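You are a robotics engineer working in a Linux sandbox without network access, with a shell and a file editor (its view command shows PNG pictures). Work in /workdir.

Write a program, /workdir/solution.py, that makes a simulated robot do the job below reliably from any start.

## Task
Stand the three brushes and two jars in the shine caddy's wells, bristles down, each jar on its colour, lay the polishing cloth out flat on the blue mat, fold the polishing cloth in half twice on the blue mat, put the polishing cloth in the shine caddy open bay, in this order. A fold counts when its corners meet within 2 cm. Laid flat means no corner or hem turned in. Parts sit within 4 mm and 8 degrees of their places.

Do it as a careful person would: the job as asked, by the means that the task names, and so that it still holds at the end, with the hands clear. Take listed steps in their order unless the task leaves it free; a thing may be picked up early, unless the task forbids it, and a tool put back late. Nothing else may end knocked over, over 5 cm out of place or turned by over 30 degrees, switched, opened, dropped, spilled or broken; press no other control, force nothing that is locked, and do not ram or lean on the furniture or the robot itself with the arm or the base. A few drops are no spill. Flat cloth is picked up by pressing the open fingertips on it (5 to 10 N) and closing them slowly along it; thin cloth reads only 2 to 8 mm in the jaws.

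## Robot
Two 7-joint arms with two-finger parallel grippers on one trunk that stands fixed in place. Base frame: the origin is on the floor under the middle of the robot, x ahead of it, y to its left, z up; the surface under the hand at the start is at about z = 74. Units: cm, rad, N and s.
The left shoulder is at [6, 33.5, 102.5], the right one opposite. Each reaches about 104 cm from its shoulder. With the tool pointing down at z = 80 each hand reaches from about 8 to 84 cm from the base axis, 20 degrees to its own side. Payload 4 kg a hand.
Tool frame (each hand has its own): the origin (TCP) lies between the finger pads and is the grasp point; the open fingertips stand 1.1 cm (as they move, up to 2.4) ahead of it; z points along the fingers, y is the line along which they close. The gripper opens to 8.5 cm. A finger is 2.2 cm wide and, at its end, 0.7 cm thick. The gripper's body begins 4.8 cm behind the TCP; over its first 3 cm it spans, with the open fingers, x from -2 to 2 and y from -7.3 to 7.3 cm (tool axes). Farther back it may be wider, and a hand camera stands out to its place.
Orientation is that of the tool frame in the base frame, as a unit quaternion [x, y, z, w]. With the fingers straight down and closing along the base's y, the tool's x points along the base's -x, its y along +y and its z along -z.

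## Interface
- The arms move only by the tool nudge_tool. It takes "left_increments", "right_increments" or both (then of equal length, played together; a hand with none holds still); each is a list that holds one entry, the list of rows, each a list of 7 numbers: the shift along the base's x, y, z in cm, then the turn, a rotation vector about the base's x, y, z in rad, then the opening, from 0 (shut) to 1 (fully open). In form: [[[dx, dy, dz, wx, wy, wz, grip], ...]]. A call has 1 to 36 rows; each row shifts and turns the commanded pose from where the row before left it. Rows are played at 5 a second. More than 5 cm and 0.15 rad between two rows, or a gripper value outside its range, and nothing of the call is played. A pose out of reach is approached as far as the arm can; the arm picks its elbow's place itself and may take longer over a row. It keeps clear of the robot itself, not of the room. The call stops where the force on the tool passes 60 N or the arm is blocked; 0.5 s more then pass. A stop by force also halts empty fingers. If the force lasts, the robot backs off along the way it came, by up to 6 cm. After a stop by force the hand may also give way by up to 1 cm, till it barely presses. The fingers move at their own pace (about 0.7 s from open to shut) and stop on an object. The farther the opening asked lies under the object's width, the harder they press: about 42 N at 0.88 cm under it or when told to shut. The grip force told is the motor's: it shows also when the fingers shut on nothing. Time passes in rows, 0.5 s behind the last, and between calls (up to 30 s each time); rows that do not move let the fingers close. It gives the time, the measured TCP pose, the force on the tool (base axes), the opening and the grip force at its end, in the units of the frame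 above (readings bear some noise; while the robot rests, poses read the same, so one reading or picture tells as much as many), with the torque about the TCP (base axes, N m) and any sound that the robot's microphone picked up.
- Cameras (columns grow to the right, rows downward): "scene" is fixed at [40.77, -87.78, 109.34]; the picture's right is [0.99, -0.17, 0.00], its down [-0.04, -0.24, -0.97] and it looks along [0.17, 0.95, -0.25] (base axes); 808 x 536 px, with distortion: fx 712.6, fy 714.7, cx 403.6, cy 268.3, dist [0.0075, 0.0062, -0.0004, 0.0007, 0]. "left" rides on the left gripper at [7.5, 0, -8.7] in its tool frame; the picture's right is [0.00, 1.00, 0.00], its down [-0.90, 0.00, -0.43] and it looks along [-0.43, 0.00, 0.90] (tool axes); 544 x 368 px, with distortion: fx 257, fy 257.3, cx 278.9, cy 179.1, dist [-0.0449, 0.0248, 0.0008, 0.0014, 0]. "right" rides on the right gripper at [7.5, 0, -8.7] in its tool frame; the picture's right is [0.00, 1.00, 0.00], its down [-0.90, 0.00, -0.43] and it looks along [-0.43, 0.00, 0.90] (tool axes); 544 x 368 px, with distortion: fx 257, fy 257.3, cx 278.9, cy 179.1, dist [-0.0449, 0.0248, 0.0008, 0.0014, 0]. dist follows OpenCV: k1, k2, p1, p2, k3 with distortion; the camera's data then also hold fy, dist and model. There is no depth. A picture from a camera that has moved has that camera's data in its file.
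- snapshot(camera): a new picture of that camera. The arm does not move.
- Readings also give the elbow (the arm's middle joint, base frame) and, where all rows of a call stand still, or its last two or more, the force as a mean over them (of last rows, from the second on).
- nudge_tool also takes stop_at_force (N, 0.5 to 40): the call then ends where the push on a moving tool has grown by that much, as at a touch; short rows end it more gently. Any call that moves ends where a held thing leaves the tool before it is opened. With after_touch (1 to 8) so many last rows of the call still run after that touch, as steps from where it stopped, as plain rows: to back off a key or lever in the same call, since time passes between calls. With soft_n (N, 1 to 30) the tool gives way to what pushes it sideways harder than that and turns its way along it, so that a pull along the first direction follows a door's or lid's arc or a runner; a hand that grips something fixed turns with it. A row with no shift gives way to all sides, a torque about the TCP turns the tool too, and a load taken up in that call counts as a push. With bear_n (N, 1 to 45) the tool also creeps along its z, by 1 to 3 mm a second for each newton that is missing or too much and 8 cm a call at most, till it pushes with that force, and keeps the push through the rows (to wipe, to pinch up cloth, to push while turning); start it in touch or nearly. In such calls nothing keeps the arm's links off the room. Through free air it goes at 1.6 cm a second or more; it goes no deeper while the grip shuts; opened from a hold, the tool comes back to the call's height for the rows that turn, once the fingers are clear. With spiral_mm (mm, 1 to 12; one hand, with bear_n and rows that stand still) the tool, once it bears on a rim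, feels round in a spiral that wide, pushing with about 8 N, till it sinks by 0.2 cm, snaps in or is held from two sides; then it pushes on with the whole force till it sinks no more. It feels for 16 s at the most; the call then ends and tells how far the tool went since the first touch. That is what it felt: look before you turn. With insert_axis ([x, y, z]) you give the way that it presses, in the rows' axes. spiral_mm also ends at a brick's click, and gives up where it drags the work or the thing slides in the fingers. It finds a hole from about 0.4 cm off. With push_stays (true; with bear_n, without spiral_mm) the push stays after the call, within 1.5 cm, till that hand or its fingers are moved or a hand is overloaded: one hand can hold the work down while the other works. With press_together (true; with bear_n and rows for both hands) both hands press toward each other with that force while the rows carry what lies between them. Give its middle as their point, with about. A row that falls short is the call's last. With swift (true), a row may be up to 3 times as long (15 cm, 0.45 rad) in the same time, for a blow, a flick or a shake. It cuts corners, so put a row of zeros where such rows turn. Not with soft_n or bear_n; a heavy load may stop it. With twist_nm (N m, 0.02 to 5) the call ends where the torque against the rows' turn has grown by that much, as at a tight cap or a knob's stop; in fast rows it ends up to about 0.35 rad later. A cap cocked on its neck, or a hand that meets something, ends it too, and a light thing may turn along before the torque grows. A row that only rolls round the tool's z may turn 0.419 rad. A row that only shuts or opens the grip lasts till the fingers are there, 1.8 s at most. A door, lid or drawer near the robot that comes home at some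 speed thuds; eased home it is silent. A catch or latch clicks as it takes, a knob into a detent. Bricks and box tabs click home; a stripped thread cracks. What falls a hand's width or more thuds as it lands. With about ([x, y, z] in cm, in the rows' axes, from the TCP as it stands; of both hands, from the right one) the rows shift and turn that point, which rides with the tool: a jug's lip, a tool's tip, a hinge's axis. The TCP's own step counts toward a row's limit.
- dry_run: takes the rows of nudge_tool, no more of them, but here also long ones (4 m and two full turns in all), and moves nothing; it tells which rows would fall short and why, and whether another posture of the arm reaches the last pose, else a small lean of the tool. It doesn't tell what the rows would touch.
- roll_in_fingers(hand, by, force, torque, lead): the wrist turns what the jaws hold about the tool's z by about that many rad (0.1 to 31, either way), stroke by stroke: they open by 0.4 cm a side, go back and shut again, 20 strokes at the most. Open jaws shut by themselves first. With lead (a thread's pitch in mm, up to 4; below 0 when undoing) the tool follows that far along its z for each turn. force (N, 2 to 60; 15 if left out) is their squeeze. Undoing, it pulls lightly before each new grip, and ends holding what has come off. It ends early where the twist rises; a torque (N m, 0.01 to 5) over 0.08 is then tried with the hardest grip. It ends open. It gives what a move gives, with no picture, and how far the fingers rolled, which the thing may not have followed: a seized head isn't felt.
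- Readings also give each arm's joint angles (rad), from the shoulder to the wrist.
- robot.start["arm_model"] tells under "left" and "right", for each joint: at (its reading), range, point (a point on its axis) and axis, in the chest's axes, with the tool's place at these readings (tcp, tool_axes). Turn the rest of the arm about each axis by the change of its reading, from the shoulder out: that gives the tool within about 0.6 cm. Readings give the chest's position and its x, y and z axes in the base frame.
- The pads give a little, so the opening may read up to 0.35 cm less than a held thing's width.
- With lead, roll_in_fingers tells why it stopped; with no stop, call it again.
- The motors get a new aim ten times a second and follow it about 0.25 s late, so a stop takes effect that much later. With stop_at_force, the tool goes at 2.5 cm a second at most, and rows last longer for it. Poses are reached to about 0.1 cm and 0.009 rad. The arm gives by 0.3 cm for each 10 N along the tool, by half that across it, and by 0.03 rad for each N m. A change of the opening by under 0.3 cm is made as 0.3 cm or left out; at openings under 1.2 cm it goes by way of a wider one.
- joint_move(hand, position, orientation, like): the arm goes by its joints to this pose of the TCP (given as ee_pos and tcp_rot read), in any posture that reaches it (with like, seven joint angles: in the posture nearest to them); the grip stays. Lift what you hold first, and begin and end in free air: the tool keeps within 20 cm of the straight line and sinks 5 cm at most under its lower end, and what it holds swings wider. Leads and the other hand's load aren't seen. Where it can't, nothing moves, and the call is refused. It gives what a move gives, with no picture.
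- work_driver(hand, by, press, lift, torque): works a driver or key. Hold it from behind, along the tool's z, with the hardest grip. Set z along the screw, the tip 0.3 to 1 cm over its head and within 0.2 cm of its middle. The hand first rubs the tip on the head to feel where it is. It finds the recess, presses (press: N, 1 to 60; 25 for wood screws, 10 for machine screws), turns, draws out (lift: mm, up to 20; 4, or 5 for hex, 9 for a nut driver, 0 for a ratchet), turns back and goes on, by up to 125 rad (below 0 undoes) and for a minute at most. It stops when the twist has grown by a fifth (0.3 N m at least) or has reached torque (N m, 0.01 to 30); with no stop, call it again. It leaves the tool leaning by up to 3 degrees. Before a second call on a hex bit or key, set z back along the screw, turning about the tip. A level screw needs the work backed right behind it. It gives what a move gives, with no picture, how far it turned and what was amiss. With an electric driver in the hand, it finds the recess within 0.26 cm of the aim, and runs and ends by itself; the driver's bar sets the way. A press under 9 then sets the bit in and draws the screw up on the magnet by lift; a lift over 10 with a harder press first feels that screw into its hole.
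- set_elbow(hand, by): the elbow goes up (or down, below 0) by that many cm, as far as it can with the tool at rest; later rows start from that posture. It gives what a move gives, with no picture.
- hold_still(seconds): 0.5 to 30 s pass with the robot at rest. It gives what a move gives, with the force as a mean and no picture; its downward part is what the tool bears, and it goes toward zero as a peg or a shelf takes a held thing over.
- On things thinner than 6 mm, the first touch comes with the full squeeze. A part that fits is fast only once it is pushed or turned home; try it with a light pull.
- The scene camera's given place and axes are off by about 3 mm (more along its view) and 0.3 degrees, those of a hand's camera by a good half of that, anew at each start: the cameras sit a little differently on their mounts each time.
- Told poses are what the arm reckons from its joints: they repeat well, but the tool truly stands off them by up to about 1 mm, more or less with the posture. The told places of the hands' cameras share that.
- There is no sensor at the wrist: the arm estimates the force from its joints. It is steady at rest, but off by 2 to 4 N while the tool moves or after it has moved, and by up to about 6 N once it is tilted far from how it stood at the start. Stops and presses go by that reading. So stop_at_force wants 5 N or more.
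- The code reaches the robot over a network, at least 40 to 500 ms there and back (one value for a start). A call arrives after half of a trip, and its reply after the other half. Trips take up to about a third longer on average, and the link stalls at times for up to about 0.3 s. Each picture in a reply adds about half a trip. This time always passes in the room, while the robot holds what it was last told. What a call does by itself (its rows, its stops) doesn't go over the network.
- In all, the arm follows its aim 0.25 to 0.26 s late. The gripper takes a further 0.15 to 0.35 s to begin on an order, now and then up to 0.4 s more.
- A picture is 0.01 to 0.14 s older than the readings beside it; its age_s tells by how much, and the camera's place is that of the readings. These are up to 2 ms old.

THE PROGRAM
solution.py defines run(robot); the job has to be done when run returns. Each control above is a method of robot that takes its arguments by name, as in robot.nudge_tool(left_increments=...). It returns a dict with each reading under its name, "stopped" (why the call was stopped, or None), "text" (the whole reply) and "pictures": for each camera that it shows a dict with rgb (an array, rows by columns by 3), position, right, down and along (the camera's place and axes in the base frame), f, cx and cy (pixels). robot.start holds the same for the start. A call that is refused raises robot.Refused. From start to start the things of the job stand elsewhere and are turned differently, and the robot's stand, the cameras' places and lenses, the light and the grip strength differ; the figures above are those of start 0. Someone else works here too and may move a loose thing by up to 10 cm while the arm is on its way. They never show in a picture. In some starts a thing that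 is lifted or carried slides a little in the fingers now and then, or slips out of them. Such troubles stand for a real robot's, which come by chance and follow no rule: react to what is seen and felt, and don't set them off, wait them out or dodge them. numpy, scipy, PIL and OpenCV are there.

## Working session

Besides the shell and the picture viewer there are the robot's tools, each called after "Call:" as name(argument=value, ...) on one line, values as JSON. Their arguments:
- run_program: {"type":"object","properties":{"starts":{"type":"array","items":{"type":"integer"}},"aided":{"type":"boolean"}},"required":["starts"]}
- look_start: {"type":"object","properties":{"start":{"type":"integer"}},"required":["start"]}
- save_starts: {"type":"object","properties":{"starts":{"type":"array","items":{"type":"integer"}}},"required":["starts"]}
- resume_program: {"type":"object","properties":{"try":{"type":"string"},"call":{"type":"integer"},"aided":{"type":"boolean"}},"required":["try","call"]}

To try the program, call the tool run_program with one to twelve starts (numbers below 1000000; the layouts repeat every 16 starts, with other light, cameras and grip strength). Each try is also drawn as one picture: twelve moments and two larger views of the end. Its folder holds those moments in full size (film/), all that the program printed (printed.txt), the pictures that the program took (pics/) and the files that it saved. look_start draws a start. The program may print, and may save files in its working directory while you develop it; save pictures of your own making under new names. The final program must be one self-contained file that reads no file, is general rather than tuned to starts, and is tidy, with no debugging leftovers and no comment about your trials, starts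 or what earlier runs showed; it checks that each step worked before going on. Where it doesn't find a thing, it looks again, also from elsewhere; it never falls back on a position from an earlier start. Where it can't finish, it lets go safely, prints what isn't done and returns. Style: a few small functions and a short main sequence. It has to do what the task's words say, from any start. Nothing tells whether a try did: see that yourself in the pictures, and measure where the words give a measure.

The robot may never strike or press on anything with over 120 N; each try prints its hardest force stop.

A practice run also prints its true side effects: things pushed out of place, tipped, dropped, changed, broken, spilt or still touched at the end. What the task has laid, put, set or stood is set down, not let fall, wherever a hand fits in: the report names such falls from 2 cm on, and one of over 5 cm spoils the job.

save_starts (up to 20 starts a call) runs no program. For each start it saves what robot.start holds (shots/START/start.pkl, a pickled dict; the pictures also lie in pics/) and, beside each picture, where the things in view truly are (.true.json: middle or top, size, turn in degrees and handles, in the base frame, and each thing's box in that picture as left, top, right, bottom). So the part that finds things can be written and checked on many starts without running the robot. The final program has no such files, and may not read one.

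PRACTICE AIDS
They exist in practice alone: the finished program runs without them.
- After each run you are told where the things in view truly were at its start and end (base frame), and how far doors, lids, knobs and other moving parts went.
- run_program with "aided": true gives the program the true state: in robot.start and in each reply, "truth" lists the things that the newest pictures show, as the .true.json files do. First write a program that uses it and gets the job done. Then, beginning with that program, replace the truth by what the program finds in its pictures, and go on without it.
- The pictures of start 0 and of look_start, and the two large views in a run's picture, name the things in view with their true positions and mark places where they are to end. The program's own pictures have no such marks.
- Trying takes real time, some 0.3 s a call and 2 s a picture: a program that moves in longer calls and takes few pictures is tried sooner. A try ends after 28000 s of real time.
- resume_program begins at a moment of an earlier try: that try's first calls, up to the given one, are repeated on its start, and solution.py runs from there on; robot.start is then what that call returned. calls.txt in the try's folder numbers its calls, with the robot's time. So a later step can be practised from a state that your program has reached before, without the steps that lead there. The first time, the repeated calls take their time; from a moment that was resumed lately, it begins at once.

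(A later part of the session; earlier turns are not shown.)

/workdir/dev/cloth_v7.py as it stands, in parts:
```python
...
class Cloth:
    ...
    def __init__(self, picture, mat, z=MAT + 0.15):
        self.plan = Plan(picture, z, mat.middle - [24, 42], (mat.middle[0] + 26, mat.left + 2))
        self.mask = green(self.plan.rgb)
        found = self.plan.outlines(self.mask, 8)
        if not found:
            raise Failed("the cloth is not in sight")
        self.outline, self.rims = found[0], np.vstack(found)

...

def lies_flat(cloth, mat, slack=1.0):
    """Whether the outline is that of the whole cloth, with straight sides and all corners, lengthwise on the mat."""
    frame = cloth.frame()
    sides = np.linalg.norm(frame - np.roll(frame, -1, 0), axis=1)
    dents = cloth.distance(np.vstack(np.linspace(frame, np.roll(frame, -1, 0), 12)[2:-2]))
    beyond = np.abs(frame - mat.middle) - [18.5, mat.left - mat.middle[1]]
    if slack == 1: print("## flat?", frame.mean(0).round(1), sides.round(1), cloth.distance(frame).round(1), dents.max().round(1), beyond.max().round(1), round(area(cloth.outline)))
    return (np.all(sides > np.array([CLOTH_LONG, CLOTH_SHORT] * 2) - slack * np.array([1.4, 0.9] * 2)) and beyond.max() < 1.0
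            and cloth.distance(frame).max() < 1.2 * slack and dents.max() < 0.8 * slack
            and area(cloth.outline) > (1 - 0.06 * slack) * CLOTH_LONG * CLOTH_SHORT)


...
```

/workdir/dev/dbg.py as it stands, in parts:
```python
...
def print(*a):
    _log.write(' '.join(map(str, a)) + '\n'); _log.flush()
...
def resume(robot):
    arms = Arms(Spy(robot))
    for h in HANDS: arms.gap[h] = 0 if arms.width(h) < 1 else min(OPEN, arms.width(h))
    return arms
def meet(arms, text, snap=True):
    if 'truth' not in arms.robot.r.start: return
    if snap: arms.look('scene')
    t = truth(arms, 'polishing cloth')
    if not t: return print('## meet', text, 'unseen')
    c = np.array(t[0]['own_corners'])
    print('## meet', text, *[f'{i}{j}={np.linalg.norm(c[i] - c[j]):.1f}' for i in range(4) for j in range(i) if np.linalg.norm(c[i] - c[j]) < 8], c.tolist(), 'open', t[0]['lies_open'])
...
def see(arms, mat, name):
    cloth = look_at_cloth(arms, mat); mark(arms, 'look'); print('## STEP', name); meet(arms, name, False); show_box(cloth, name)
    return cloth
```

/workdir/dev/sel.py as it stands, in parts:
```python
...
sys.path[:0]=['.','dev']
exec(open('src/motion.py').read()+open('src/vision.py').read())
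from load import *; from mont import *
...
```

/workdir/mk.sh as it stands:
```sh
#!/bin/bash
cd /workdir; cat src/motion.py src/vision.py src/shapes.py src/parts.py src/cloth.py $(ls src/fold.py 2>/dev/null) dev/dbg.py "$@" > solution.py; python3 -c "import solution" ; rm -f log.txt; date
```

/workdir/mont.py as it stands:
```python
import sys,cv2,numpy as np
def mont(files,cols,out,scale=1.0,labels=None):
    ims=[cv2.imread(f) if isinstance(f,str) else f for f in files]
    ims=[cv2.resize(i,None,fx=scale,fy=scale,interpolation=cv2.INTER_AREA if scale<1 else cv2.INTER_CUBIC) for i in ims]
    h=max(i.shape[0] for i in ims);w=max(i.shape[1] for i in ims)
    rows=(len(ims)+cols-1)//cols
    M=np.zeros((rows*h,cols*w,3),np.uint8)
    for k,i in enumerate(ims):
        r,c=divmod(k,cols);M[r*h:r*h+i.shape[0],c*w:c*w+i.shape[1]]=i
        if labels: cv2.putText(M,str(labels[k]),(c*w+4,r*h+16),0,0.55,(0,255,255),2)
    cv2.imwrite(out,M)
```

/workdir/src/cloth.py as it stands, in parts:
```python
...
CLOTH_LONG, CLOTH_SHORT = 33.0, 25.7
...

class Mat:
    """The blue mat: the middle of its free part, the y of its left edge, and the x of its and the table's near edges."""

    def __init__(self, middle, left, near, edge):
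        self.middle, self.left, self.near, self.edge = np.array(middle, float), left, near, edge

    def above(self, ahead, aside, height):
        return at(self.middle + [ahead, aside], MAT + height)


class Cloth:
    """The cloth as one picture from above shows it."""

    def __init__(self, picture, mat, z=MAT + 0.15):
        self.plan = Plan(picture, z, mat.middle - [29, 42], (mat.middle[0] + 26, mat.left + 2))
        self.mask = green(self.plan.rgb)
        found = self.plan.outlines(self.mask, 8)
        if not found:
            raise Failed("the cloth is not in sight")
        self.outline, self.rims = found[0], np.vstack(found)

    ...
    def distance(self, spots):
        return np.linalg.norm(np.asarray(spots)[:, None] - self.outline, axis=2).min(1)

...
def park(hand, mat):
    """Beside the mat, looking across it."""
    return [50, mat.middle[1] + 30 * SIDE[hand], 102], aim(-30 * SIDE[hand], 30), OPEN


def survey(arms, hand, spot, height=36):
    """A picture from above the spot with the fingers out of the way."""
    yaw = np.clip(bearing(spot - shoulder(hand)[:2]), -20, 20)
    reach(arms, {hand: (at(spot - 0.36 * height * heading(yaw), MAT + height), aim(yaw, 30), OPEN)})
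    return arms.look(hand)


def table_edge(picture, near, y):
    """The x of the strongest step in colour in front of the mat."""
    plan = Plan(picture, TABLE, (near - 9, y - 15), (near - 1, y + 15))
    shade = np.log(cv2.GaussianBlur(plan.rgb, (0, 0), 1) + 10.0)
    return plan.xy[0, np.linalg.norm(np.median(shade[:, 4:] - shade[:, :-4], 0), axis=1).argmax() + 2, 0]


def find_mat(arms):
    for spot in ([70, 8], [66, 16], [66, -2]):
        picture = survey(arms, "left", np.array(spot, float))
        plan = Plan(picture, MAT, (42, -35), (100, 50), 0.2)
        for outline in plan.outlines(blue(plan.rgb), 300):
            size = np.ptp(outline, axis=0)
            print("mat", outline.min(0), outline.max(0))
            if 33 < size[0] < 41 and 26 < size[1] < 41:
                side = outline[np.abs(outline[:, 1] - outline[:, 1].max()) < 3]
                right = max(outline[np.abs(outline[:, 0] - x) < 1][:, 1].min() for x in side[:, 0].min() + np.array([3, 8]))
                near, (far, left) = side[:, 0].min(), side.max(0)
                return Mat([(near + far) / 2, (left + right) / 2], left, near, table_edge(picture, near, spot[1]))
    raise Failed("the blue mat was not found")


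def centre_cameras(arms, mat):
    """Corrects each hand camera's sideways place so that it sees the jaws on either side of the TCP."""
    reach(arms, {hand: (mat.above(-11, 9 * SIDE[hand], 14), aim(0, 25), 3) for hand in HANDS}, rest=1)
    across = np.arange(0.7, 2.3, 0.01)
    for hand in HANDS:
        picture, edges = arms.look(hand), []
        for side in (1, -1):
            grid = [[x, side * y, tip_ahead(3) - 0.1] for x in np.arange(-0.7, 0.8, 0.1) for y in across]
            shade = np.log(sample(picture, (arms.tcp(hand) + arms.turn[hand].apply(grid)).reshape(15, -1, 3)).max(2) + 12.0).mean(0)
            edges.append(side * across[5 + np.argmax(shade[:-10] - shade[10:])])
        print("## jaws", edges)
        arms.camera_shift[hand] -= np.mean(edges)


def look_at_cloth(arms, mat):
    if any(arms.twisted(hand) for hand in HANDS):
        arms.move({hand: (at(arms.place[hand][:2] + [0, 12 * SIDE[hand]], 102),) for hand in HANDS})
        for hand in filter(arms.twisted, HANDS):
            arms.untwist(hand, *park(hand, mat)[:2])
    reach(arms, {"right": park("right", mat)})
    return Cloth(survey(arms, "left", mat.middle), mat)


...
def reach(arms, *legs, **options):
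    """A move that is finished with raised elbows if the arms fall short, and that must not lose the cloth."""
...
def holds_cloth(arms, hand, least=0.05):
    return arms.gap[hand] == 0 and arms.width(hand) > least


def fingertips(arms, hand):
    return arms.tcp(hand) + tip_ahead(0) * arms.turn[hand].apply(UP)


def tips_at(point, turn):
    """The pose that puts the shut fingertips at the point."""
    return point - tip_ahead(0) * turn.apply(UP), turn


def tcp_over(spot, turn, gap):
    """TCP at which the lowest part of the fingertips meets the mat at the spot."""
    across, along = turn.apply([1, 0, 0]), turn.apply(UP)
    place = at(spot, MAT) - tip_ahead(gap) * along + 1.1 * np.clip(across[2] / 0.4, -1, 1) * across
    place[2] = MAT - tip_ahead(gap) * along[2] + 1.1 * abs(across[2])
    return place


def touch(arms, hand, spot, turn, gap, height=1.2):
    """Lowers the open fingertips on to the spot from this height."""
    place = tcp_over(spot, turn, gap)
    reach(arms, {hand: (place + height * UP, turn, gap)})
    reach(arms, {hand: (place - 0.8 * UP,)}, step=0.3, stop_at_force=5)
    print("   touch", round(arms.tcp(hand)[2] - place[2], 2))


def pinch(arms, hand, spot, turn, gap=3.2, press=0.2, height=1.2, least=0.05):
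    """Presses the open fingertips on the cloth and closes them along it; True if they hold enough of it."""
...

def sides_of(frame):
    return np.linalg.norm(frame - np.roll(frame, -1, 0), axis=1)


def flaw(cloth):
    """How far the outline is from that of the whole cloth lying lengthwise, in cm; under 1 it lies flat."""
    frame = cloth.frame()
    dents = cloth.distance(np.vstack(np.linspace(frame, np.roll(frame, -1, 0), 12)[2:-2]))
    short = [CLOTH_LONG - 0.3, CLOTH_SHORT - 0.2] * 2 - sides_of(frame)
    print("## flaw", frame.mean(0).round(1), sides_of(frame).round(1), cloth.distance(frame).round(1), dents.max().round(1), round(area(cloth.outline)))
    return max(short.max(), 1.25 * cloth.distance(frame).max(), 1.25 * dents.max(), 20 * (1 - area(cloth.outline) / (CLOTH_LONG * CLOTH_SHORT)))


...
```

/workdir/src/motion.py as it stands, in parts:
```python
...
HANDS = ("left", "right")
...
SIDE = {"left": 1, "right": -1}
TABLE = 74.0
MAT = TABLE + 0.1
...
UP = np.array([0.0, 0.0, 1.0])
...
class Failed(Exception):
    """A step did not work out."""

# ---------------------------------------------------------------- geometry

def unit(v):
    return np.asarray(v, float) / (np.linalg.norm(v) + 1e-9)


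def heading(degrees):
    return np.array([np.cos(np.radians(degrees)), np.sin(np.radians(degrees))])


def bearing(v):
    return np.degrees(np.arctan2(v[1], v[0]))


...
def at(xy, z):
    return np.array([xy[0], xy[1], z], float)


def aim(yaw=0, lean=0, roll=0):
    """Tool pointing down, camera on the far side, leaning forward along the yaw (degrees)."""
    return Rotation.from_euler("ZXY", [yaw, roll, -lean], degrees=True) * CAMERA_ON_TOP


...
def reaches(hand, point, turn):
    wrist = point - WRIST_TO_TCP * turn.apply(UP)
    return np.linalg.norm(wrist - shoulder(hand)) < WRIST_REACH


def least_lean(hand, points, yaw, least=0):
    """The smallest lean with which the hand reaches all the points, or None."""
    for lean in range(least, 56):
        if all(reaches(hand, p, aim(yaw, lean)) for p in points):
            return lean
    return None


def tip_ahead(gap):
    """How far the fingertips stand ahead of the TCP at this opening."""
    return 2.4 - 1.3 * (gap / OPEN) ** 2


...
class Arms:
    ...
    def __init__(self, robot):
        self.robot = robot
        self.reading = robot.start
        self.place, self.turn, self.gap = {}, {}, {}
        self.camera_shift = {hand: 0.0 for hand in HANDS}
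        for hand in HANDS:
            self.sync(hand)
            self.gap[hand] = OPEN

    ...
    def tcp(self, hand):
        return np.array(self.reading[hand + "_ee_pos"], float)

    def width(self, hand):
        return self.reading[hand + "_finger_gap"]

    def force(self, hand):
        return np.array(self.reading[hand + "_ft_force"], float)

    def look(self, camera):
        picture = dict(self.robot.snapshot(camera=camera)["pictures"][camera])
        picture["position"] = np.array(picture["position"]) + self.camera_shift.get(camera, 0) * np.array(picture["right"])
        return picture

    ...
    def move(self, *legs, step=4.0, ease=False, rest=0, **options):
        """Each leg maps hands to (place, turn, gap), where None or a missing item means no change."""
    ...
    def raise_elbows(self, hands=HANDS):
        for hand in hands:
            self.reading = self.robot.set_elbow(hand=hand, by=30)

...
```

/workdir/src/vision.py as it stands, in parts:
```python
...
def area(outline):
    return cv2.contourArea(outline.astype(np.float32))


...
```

```bash
cd /workdir && cp src/fold.py dev/fold_v8.py && python3 - <<'EOF'
s = open('dev/cloth_v7.py').read()
n = open('dev/cloth_v10.py').read()
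def block(text, start, end):
    i = text.index(start); j = text.index(end, i)
    return text[i:j]
s = s.replace(block(s, 'class Mat:', 'class Cloth:'), block(n, 'class Mat:', 'class Cloth:'))
s = s.replace('mat.middle - [24, 42]', 'mat.middle - [29, 42]')
s = s.replace(block(s, 'def find_mat', 'def centre_cameras'), block(n, 'def table_edge', 'def centre_cameras'))
s = s.replace(block(s, 'def look_at_cloth', '# ------'), block(n, 'def look_at_cloth', '# ------'))
s = s.replace('def lies_flat(', block(n, 'def sides_of', 'def flaw') + 'def lies_flat(')
s = s.replace("    sides = np.linalg.norm(frame - np.roll(frame, -1, 0), axis=1)\n", "    sides = sides_of(frame)\n")
s = s.replace("        arms.camera_shift[hand] -= np.mean(edges)\n", '''        arms.camera_shift[hand][0] -= np.mean(edges)


def feel_edge(arms, mat):
    """Touches the table's edge and corrects the left camera's place so that it sees the edge there."""
    spot = np.array([mat.edge - 2.6, mat.middle[1] + 8])
    reach(arms, {"left": (at(spot, MAT + 12), aim(), 0.1)}, {"left": (at(spot, TABLE + 1.2),)}, step=3)
    arms.move({"left": (arms.place["left"] + [3, 0, 0],)}, step=0.2, stop_at_force=5)
    print("## felt", arms.tcp("left")[0] + 1.1, "seen", mat.edge, arms.force("left"))
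    if arms.reading["stopped"]:
        error = mat.edge - arms.tcp("left")[0] - 1.1
        arms.camera_shift["left"][1] += error
        mat.edge, mat.middle[0] = mat.edge - error, mat.middle[0] - error
    reach(arms, {"left": (at(spot, TABLE + 1.2),)}, {"left": (at(spot, MAT + 14),)}, step=3)
''')
open('src/cloth.py', 'w').write(s)
m = open('src/motion.py').read()
m = m.replace('self.camera_shift = {hand: 0.0 for hand in HANDS}', 'self.camera_shift = {hand: np.zeros(2) for hand in HANDS}')
m = m.replace('''        picture["position"] = np.array(picture["position"]) + self.camera_shift.get(camera, 0) * np.array(picture["right"])''',
 '''        picture["position"] = picture["position"] + self.camera_shift.get(camera, np.zeros(2)) @ [picture["right"], picture["down"]]''')
open('src/motion.py', 'w').write(m)
EOF
cat > src/fold.py <<'EOF'


# ---------------------------------------------------------------- folding the cloth and putting it away

OVERHANG = 1.9
GRIP_TILT = 76


def show_box(cloth, what):
    frame = cloth.frame()
    print("## box", what, frame.mean(0).round(1), sides_of(frame).round(1), cloth.distance(frame).round(1), np.round(sorted(cv2.minAreaRect(cloth.outline.astype(np.float32))[1]), 1), round(area(cloth.outline)), frame.round(1).tolist())


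class End:
    """An end of the cloth that the hands hold by its faces, this deep."""

    def __init__(self, width, depth, hands):
        self.width, self.depth, self.hands = width, depth, hands

    def pose(self, middle, height, tilt, yaw=0, gap=None, apart=0):
        """The hands with their fingertips along a line, and their pads in a plane that is tilted away from the robot."""
        along = at(np.sin(np.radians(tilt)) * heading(yaw), -np.cos(np.radians(tilt)))
        poses = {}
        for hand, inset, lean in (("left", 2.0, 48), ("right", 1.5, np.clip(40 - 1.4 * self.width, 5, 22))):
            tips = at(middle + SIDE[hand] * (self.width / 2 - inset + apart) * heading(yaw + 90), MAT + height)
            poses[hand] = (*tips_at(tips - 1.1 * np.sin(np.radians(lean)) * along, aim(yaw - 90 * SIDE[hand], lean, tilt * SIDE[hand])), gap)
        return {hand: poses[hand] for hand in self.hands}

    def reachable(self, middle, height, tilt, yaw=0):
        """The same, tilted farther if the arms need it."""
        poses = [self.pose(middle, height, tilt + more, yaw) for more in range(40)]
        return next((pose for pose in poses if all(reaches(hand, *pose[hand][:2]) for hand in pose)), poses[-1])

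    def leave(self, arms, middle, height, tilt, yaw=0):
        """Opens the fingers a little and draws them back off the cloth."""
        arms.move({hand: (None, None, 1.5) for hand in self.hands}, rest=1)
        back = middle - 3.5 * np.sin(np.radians(tilt + 10)) * heading(yaw)
        reach(arms, self.pose(back, height + 3 * np.cos(np.radians(tilt)), tilt, yaw), step=1)
        reach(arms, self.pose(back + 3 * heading(yaw), 18, 15, yaw, apart=4))


def slide(arms, spot, shift, by=0):
    """Presses the left hand's open fingertips on the flat cloth and takes it along by a shift and a turn."""
    lean = least_lean("left", [at(spot, MAT + 8), at(spot + shift, MAT + 8)], 0, 5)
    reach(arms, {"left": (tcp_over(spot, aim(-by / 2, lean), 8) + 5 * UP, aim(-by / 2, lean), 8)})
    touch(arms, "left", spot, aim(-by / 2, lean), 8, 2.5)
    start = arms.place["left"] - 0.25 * UP
    reach(arms, {"left": (start,)}, {"left": (start + at(shift, -0.05), aim(by / 2, lean))}, step=0.6, rest=1)
    reach(arms, {"left": (arms.place["left"] + 6 * UP,)})


def look_from_edge(arms, mat, y):
    """The cloth as seen from straight above the table's edge."""
    reach(arms, {"right": park("right", mat)})
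    return Cloth(survey(arms, "left", np.array([mat.edge + 10, y])), mat)


def slide_to_edge(arms, mat, frame):
    """Slides the flat cloth till its near hem juts evenly over the table's edge; its frame."""
    for _ in range(5):
        near, far = frame[1:3].mean(0), frame[[0, 3]].mean(0)
        shift, askew = mat.edge - OVERHANG - near[0], bearing(frame[1] - frame[2]) - 90
        print("## overhang", (mat.edge - frame[1:3, 0]).round(2))
        if abs(shift) < 0.3 and abs(askew) < 2:
            return frame
        if shift < -0.3:
            slide(arms, near + 4.5 * unit(far - near), np.array([shift - 0.1, 24 * np.radians(askew)]), -askew)
        else:
            slide(arms, far + 3.8 * unit(near - far), np.array([shift + 0.2 if abs(askew) < 2 else 4, 0]))
        frame = look_from_edge(arms, mat, near[1]).frame()
        meet(arms, "slid")
    raise Failed("the cloth could not be slid to the table's edge")


def take_end(arms, mat, frame, gap, thickness, hands=HANDS):
    """Lifts the end that juts over the table's edge with the lower fingers and shuts the upper ones on it."""
    left, right = frame[1:3]
    yaw = np.clip(bearing(left - right) - 90, -2, 2) if hands == HANDS else 0
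    middle = np.array([mat.edge - 0.35 - 11 * abs(np.radians(yaw)), (left[1] + right[1]) / 2])
    end = End(left[1] - right[1], middle[0] - (left[0] + right[0] if hands == HANDS else 2 * left[0]) / 2, hands)
    lead = 2.4 - tip_ahead(gap) + gap / 2 * np.cos(np.radians(GRIP_TILT))

    def pose(ahead, lower, tilt=GRIP_TILT, gap_now=None, apart=0):
        return end.pose(middle + [lead + ahead, 0], lower + 0.46 * gap, tilt, yaw, gap_now, apart)

    arms.raise_elbows(hands)
    reach(arms, pose(4, 15, 35, gap, 2), pose(0, 3.5, 55), pose(-2.2, 0.5, 66), step=3)
    reach(arms, pose(-2.6, -2.2), pose(0, -2.2), rest=1, step=1.2)
    reach(arms, pose(0, 0.4), rest=1, step=0.6)
    for hand in hands: arms.look(hand)
    arms.move(pose(0, 0.4, gap_now=0), rest=2)
    print("## w", arms.width("left"), arms.width("right"), "depth", round(end.depth, 2))
    for hand in hands: print("## tips", fingertips(arms, hand))
    meet(arms, "gripped")
    if not all(holds_cloth(arms, hand, thickness) for hand in hands):
        end.leave(arms, middle + [lead, 0], 0.4 + 0.46 * gap, GRIP_TILT, yaw)
        raise Failed("the fingers did not get all layers")
    return end


def lying_end(cloth, limit, width):
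    """The middle of the end that lies nearer to the robot than the limit, and the way into the cloth from there."""
    rim = cloth.outline[cloth.outline[:, 0] < limit]
    if len(rim) < 100 or abs(np.ptp(rim[:, 1]) - width) > 3:
        raise Failed("the cloth's lower end is not in sight")
    left, right = (rim[np.argmax(rim @ [-1, side])] for side in (1, -1))
    print("## lower corners", left, right)
    return (left + right) / 2, np.clip(bearing(left - right) - 90, -10, 10)


def fold_across(arms, mat, frame):
    """Draws the cloth up over the table's edge till only its far hem juts out, and lays the near hem back on that."""
    end = take_end(arms, mat, frame, 4.2, 0.1)
    y = np.clip(9, mat.middle[1] - 2, mat.left - 13.5)

    def path(*stops):
        return [end.reachable(np.array([mat.edge + ahead, y]), height, tilt) for ahead, height, tilt in stops]

    reach(arms, {hand: (arms.place[hand] + [2, 0, 4],) for hand in HANDS}, *path((4, 20, 30), (-2.7, 34, 10)), step=2, rest=3)
    meet(arms, "hang")
    reach(arms, *path((-2.7, 26, 10), (5, 23, 5), (12, 19, 5), (20, 11, 5)), step=1.5)
    reach(arms, *path((CLOTH_LONG - end.depth - OVERHANG - 3.0, 7, 5)), step=0.8, rest=1)
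    meet(arms, "combed")
    reach(arms, *path((21, 12, 8), (13.6, 12.9, 8), (7.7, 9.6, 25)), step=1.5, rest=1)
    meet(arms, "half")
    lower, yaw = lying_end(Cloth(arms.look("left"), mat, MAT - 0.3), mat.edge + 2, end.width)
    arms.look("right")
    goal = lower + (end.depth + 0.3) * heading(yaw)
    reach(arms, end.pose(goal + 3.6 * heading(yaw), 5, 45, yaw), end.pose(goal, 1.8, 70, yaw), step=1.2, rest=1)
    meet(arms, "down")
    end.leave(arms, goal, 1.8, 70, yaw)
    return look_from_edge(arms, mat, y)


def fold_sideways(arms, mat, frame):
    """Takes the doubled cloth by the ends of its left side and lays that on the right side."""
    take_end(arms, mat, frame, 4.8, 0.17, ("left",))
    spot = frame[0] - [1.6, 1.0]
    lean = least_lean("right", [at(spot, MAT + 10)], 0, 15)
    arms.raise_elbows(["right"])
    reach(arms, {"right": (tcp_over(spot, aim(0, lean), 3.4) + 8 * UP, aim(0, lean), 3.4)})
    if not pinch(arms, "right", spot, aim(0, lean), 3.4, 0.2, 3.5, 0.15):
        raise Failed("the crease could not be pinched")
    meet(arms, "pinched")
    starts = {"left": fingertips(arms, "left")[:2] - [0.5, 0], "right": spot}
    goals = {"left": starts["left"] + frame[2] - frame[1] + [0, 3.6], "right": spot + frame[3] - frame[0] + [0, 2.6]}

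    def pose(share, height, roll):
        turns = {"left": Rotation.from_euler("x", roll, degrees=True) * aim(-90, 48, 90), "right": aim(0, lean, np.clip(roll - 90, 0, 35))}
        return {hand: tips_at(at(starts[hand] + share * (goals[hand] - starts[hand]), MAT + height), turns[hand]) for hand in HANDS}

    reach(arms, pose(0.13, 5, 45), pose(0.5, 8.5, 90), step=1.2)
    meet(arms, "top")
    reach(arms, pose(0.82, 6, 125), pose(1, 2.3, 145), step=1.2, rest=1)
    meet(arms, "down2")
    arms.move({"left": (None, None, 1.5), "right": (None, None, 2.6)}, rest=1)
    reach(arms, {hand: (arms.place[hand] - 4 * arms.turn[hand].apply(UP),) for hand in HANDS}, step=1)
    reach(arms, {"right": park("right", mat), "left": (arms.place["left"] + [-2, 12, 12], pose(0, 0, 90)["left"][1])})
    reach(arms, {"left": (arms.place["left"] + [5, 8, 4], aim(-90, 48, 30))})
    return look_from_edge(arms, mat, frame[:, 1].mean() - 6)
EOF
cat > dev/e41.py <<'EOF'
def run(robot):
    arms = resume(robot)
    mat = Mat([71, 3.2], 20.8, 52.8, 49.1)
    arms.camera_shift = {'left': np.array([0.08, 0]), 'right': np.array([0.02, 0])}
    reach(arms, {"right": park("right", mat)})
    feel_edge(arms, mat)
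    cloth = see(arms, mat, 'flat')
    cloth = fold_across(arms, mat, slide_to_edge(arms, mat, cloth.frame()))
    meet(arms, 'f1'); show_box(cloth, 'f1')
    cloth = fold_sideways(arms, mat, cloth.frame())
    meet(arms, 'f2'); show_box(cloth, 'f2')
EOF
./mk.sh dev/e41.py; cat r.sh sl.sh dev/pm.py dev/sel.py
```

```text
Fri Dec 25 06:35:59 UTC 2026
#!/bin/bash
cd /workdir; R=$(ls -d runs/* | tail -1); echo $R; grep -v '^\[.*snap' $R/log.txt | grep -e '^##' -e '!!' ${2:+-e "$2"} | grep -v "as far as the arm can: row 1'" | sed -E 's/^## meet (\[[^]]*\]).*/   meet \1/; s/ top [0-9.]+//; s/, approached as far as the arm can//' | tr -d "'" | cut -c1-200 | tail -${1:-30}
#!/bin/bash
# short log of a batch
for r in /workdir/runs/$1*; do echo "== $(basename $r) $(grep -o 't=[0-9./]*' $r/log.txt | tail -1)"; grep -e '^##' -e '!!' $r/log.txt | grep -v "as far as the arm can: row 1'" | grep -E -- "${2:-.}" | sed -E "s/\[\[.*\]\]//; s/top [0-9.]+ //; s/^## //; s/edges.*//; s/\{\}//; s/'//g; s/ +/ /g; s/, approached as far as the arm can: row [0-9]+ \(row [0-9]+//; s/(!!.{60}).*/\1/; s/: \(/:/g; s/\)//g; s/open /o/; s/False //" | uniq | tr '\n' ';' | cut -c1-${3:-900}; echo; done
"""python3 dev/pm.py RUNDIR first count cols [x0 y0 w]: montage of a run's pictures; scene pictures cropped."""
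import sys,glob,cv2,os
sys.path[:0]=['.','dev']
from mont import *
R=glob.glob('runs/'+sys.argv[1]+'*')[0]
fs=sorted([f for f in glob.glob(R+'/pics/*.png') if '000_' not in f],key=lambda x:int(os.path.basename(x).split('_')[0]))
a,n,cols=map(int,sys.argv[2:5]); x0,y0,w=map(int,sys.argv[5:8]) if len(sys.argv)>5 else (330,230,300)
fs=fs[a:][:n]
ims=[]
for f in fs:
    im=cv2.imread(f)
    if 'scene' in f: im=im[y0:y0+w*368//544,x0:x0+w]
    ims.append(cv2.resize(im,(480,325),interpolation=cv2.INTER_CUBIC))
mont(ims,cols,'v/a.png',1.0,[os.path.basename(f) for f in fs])
"""python3 dev/sel.py run 'regex of marks' [cols] : montage of the pictures taken at the matching marks (scene) or just before (hand)."""
import sys,glob,os,re,cv2,numpy as np
sys.path[:0]=['.','dev']
exec(open('src/motion.py').read()+open('src/vision.py').read())
from load import *; from mont import *
ims=[];names=[]
cols=int(sys.argv[3]) if len(sys.argv)>3 else 5
per=int(sys.argv[4]) if len(sys.argv)>4 else cols
S=int(sys.argv[5]) if len(sys.argv)>5 else 280
for R in sorted(glob.glob('runs/'+sys.argv[1]+'*')):
    snaps=[];n0=len(ims)
    files=sorted([x for x in glob.glob(R+'/pics/*.png') if '000_' not in x],key=lambda x:int(os.path.basename(x).split('_')[0]))
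    for l in open(R+'/log.txt'):
        m=re.match(r'\[(\d+)\] snap (\w+)',l)
        if m: snaps.append(m.group(2))
        if l.startswith('##') and re.search(sys.argv[2],l) and len(ims)-n0<per:
            k=len(snaps)-1
            if re.search('look|trailed|hand',l):
                while snaps[k]=='scene': k-=1
            f=files[k+len(files)-sum(1 for x in open(R+'/log.txt') if '] snap ' in x)]
            p=load(f); m=green(p['rgb']).astype(np.uint8); m=cv2.morphologyEx(m,cv2.MORPH_OPEN,np.ones((5,5),np.uint8))
            n,lab,st,c=cv2.connectedComponentsWithStats(m)
            if n<2: continue
            x,y,w,h,_=st[1+np.argmax(st[1:,4])]; s=int(max(w,h)*1.15)+20
            ims.append(cv2.resize(cv2.getRectSubPix(p['rgb'],(s,s),(x+w/2,y+h/2))[...,::-1],(S,S),interpolation=cv2.INTER_CUBIC))
            names.append('s'+R.split('start')[-1]+' '+os.path.basename(f)[:3]+' '+l[3:].split('{')[0][:14])
    while (len(ims)-n0)%cols: ims.append(np.zeros((S,S,3),np.uint8)); names.append('')
mont(ims,cols,'v/a.png',1.0,names)
```

Call:
resume_program(try="061_start11", call=81, aided=true)

```text
start 11: the program crashed; ended at 259 s after 63 calls; force stops 0; side effects: none; picture: runs/081_start11/film.png
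truly, at the start (base frame, cm): black cream jar middle [65.2, -23.6, 76.9], turned 0.0 degrees; brown cream jar middle [57.4, -23.6, 76.9], turned 0.0 degrees; dauber brush middle [71.8, -23.3, 78.7], turned -90.0 degrees; dauber brush middle [71.8, -31.3, 78.7], turned -90.0 degrees; shine brush middle [61.2, -31.3, 76.8], turned 0.0 degrees; polishing cloth middle [78.1, -6.7, 76.0], its own corners [[73.6, 1.4, 74.2], [69.3, -7.6, 74.5], [84.9, -9.7, 74.2], [84.1, 0.9, 74.3]], 24% lying open; blue mat top [70.8, 3.0, 74.1], turned -90.0 degrees; shine caddy open bay top [64.3, -27.3, 74.8], turned 0.0 degrees; navy cream jar middle [57.3, 26.3, 76.1], turned -90.0 degrees; thumb nut middle [55.8, -41.2, 74.7], turned -90.0 degrees; suede brush middle [68.3, 26.3, 76.0], turned -2.0 degrees; spacer middle [55.8, -46.8, 75.7], turned -90.0 degrees; thumb nut middle [62.0, -41.2, 74.7], turned -90.0 degrees; spacer middle [62.0, -46.8, 75.7], turned -90.0 degrees; sole brush middle [56.3, -56.5, 76.0], turned -88.0 degrees; thumb nut middle [68.2, -41.2, 74.7], turned -90.0 degrees
truly, at the end (base frame, cm): black cream jar middle [65.2, -23.6, 76.9], turned 0.0 degrees; brown cream jar middle [57.4, -23.6, 76.9], turned 0.0 degrees; dauber brush middle [71.8, -23.3, 78.7], turned -90.0 degrees; dauber brush middle [71.8, -31.3, 78.7], turned -90.0 degrees; shine brush middle [61.2, -31.3, 76.8], turned 0.0 degrees; polishing cloth middle [54.9, 7.5, 74.2], its own corners [[47.1, -5.2, 71.8], [48.3, -5.2, 74.2], [48.1, 20.2, 74.4], [46.4, 19.8, 73.0]], 49% lying open; blue mat top [70.8, 3.0, 74.1], turned -90.0 degrees; shine caddy open bay top [64.3, -27.3, 74.8], turned 0.0 degrees; navy cream jar middle [57.3, 26.3, 76.1], turned -90.0 degrees; suede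 brush middle [68.3, 26.3, 76.0], turned -2.0 degrees; thumb nut middle [62.0, -41.2, 74.7], turned -90.0 degrees; spacer middle [55.8, -46.8, 75.7], turned -90.0 degrees; spacer middle [62.0, -46.8, 75.7], turned -90.0 degrees; thumb nut middle [68.2, -41.2, 74.7], turned -90.0 degrees; shine caddy middle [71.0, -27.3, 75.4], turned 0.0 degrees; spacer middle [68.2, -46.8, 75.7], turned -90.0 degrees
truly, parts that move: brown carton right bottom flap turns from 90 (shut) to 0 (open) degrees: -0 at the start, -0 to -0 on the way, -0 at the end; brown carton back bottom flap turns from 90 (shut) to 0 (open) degrees: 0 at the start, 0 to 0 on the way, 0 at the end; brown carton right wall turns from 90 (shut) to 0 (open) degrees: 2 at the start, 2 to 2 on the way, 2 at the end; brown carton back wall turns from 90 (shut) to 0 (open) degrees: 178 at the start, 178 to 178 on the way, 178 at the end; brown carton back top flap turns from 90 (shut) to 0 (open) degrees: 0 at the start, 0 to 0 on the way, 0 at the end
Traceback (most recent call last):
  File "solution.py", line 1326, in run
    cloth = fold_sideways(arms, mat, cloth.frame())
  File "solution.py", line 1239, in fold_sideways
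    take_end(arms, mat, frame, 4.8, 0.17, ("left",))
    ~~~~~~~~^^^^^^^^^^^^^^^^^^^^^^^^^^^^^^^^^^^^^^^^
  File "solution.py", line 1199, in take_end
    raise Failed("the fingers did not get all layers")
<run_path>.Failed: the fingers did not get all layers
```

```bash
cd /workdir && grep -e '^##' -e '!!' runs/081*/log.txt | cut -c1-220; ls runs/081*/pics | tail -32 | tr '\n' ' '; python3 dev/pm.py 081 -20 20 4 330 260 260
```

```text
## felt 48.78 seen 49.1 [ 0.9  1.4 -0.8]
## look {} [[85.8, -8.5, 74.5], [53.5, -9.7, 74.2], [53.5, 15.9, 74.2], [85.8, 16.1, 74.2]] open 0.98 top 74.9 edges [32.3 25.6 32.3 24.6]
## STEP flat
## meet flat [[85.8, -8.5, 74.5], [53.5, -9.7, 74.2], [53.5, 15.9, 74.2], [85.8, 16.1, 74.2]] open 0.98
## box flat [69.4  3.6] [32.6 24.9 31.7 24.8] [0.9 0.1 0.3 0. ] [25.4 33.3] 798 [[86.1, 16.4], [53.5, 15.6], [53.2, -9.3], [84.9, -8.4]]
## overhang [-4.71 -4.42]
## meet slid [[80.7, -8.1, 74.5], [48.2, -10.2, 73.9], [47.3, 15.5, 73.6], [79.5, 16.6, 74.2]] open 0.99
## overhang [1.83 0.78]
## meet slid [[79.8, -8.4, 74.5], [47.3, -9.2, 73.3], [47.3, 16.3, 73.5], [79.4, 16.5, 74.2]] open 0.98
## overhang [1.95 1.44]
   !! ['left hand out of reach, approached as far as the arm can: row 1']
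   !! ['right hand out of reach, approached as far as the arm can: row 1']
## w 0.16 0.16 depth 1.11
## tips [47.96 13.63 76.57]
## tips [49.11 -7.6  76.41]
## meet gripped [[79.8, -8.4, 74.5], [47.7, -8.9, 76.8], [47.9, 15.9, 76.6], [79.4, 16.5, 74.2]] open 0.97
## meet hang [[44.7, -5.4, 76.7], [45.8, -4.9, 109.5], [45.9, 19.8, 109.0], [46.9, 19.3, 76.5]] open 0.11
## meet combed [[47.0, -5.2, 72.0], [75.6, -4.9, 82.5], [75.7, 19.9, 82.0], [46.6, 19.8, 72.9]] open 0.9
## meet half [[47.1, -5.2, 71.9], [55.9, -4.9, 85.1], [56.2, 19.9, 84.5], [46.5, 19.8, 72.9]] open 0.51
## lower corners [47.08 19.9 ] [48.48 -4.9 ]
## meet down 10=4.7 32=3.8 [[47.2, -5.2, 71.8], [48.6, -4.7, 76.3], [47.8, 20.0, 76.1], [46.5, 19.8, 72.5]] open 0.49
## meet f1 10=2.6 32=2.2 [[47.2, -5.2, 71.8], [48.3, -5.2, 74.2], [48.0, 20.2, 74.1], [46.3, 19.8, 72.7]] open 0.49
## box f1 [55.3  7.6] [16.2 25.5 15.8 25.8] [0.3 0.6 0.6 0.3] [16.5 26.6] 410 [[63.3, 20.4], [47.1, 20.4], [47.5, -5.1], [63.3, -5.4]]
   !! ['left hand out of reach, approached as far as the arm can: row 1']
## w 0.08 8.48 depth 1.35
## tips [48.65 18.43 76.88]
## meet gripped 10=2.5 32=1.3 [[46.5, -5.2, 72.5], [48.3, -5.2, 74.2], [49.7, 19.4, 77.6], [48.6, 19.3, 76.9]] open 0.5
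123_scene.json 123_scene.png 132_left.json 132_left.png 133_scene.json 133_scene.png 140_left.json 140_left.png 141_right.json 141_right.png 143_scene.json 143_scene.png 145_scene.json 145_scene.png 148_scene.json 148_scene.png 150_scene.json 150_scene.png 151_left.json 151_left.png 152_right.json 152_right.png 154_scene.json 154_scene.png 161_left.json 161_left.png 162_scene.json 162_scene.png 167_left.json 167_left.png 169_scene.json 169_scene.png 
```

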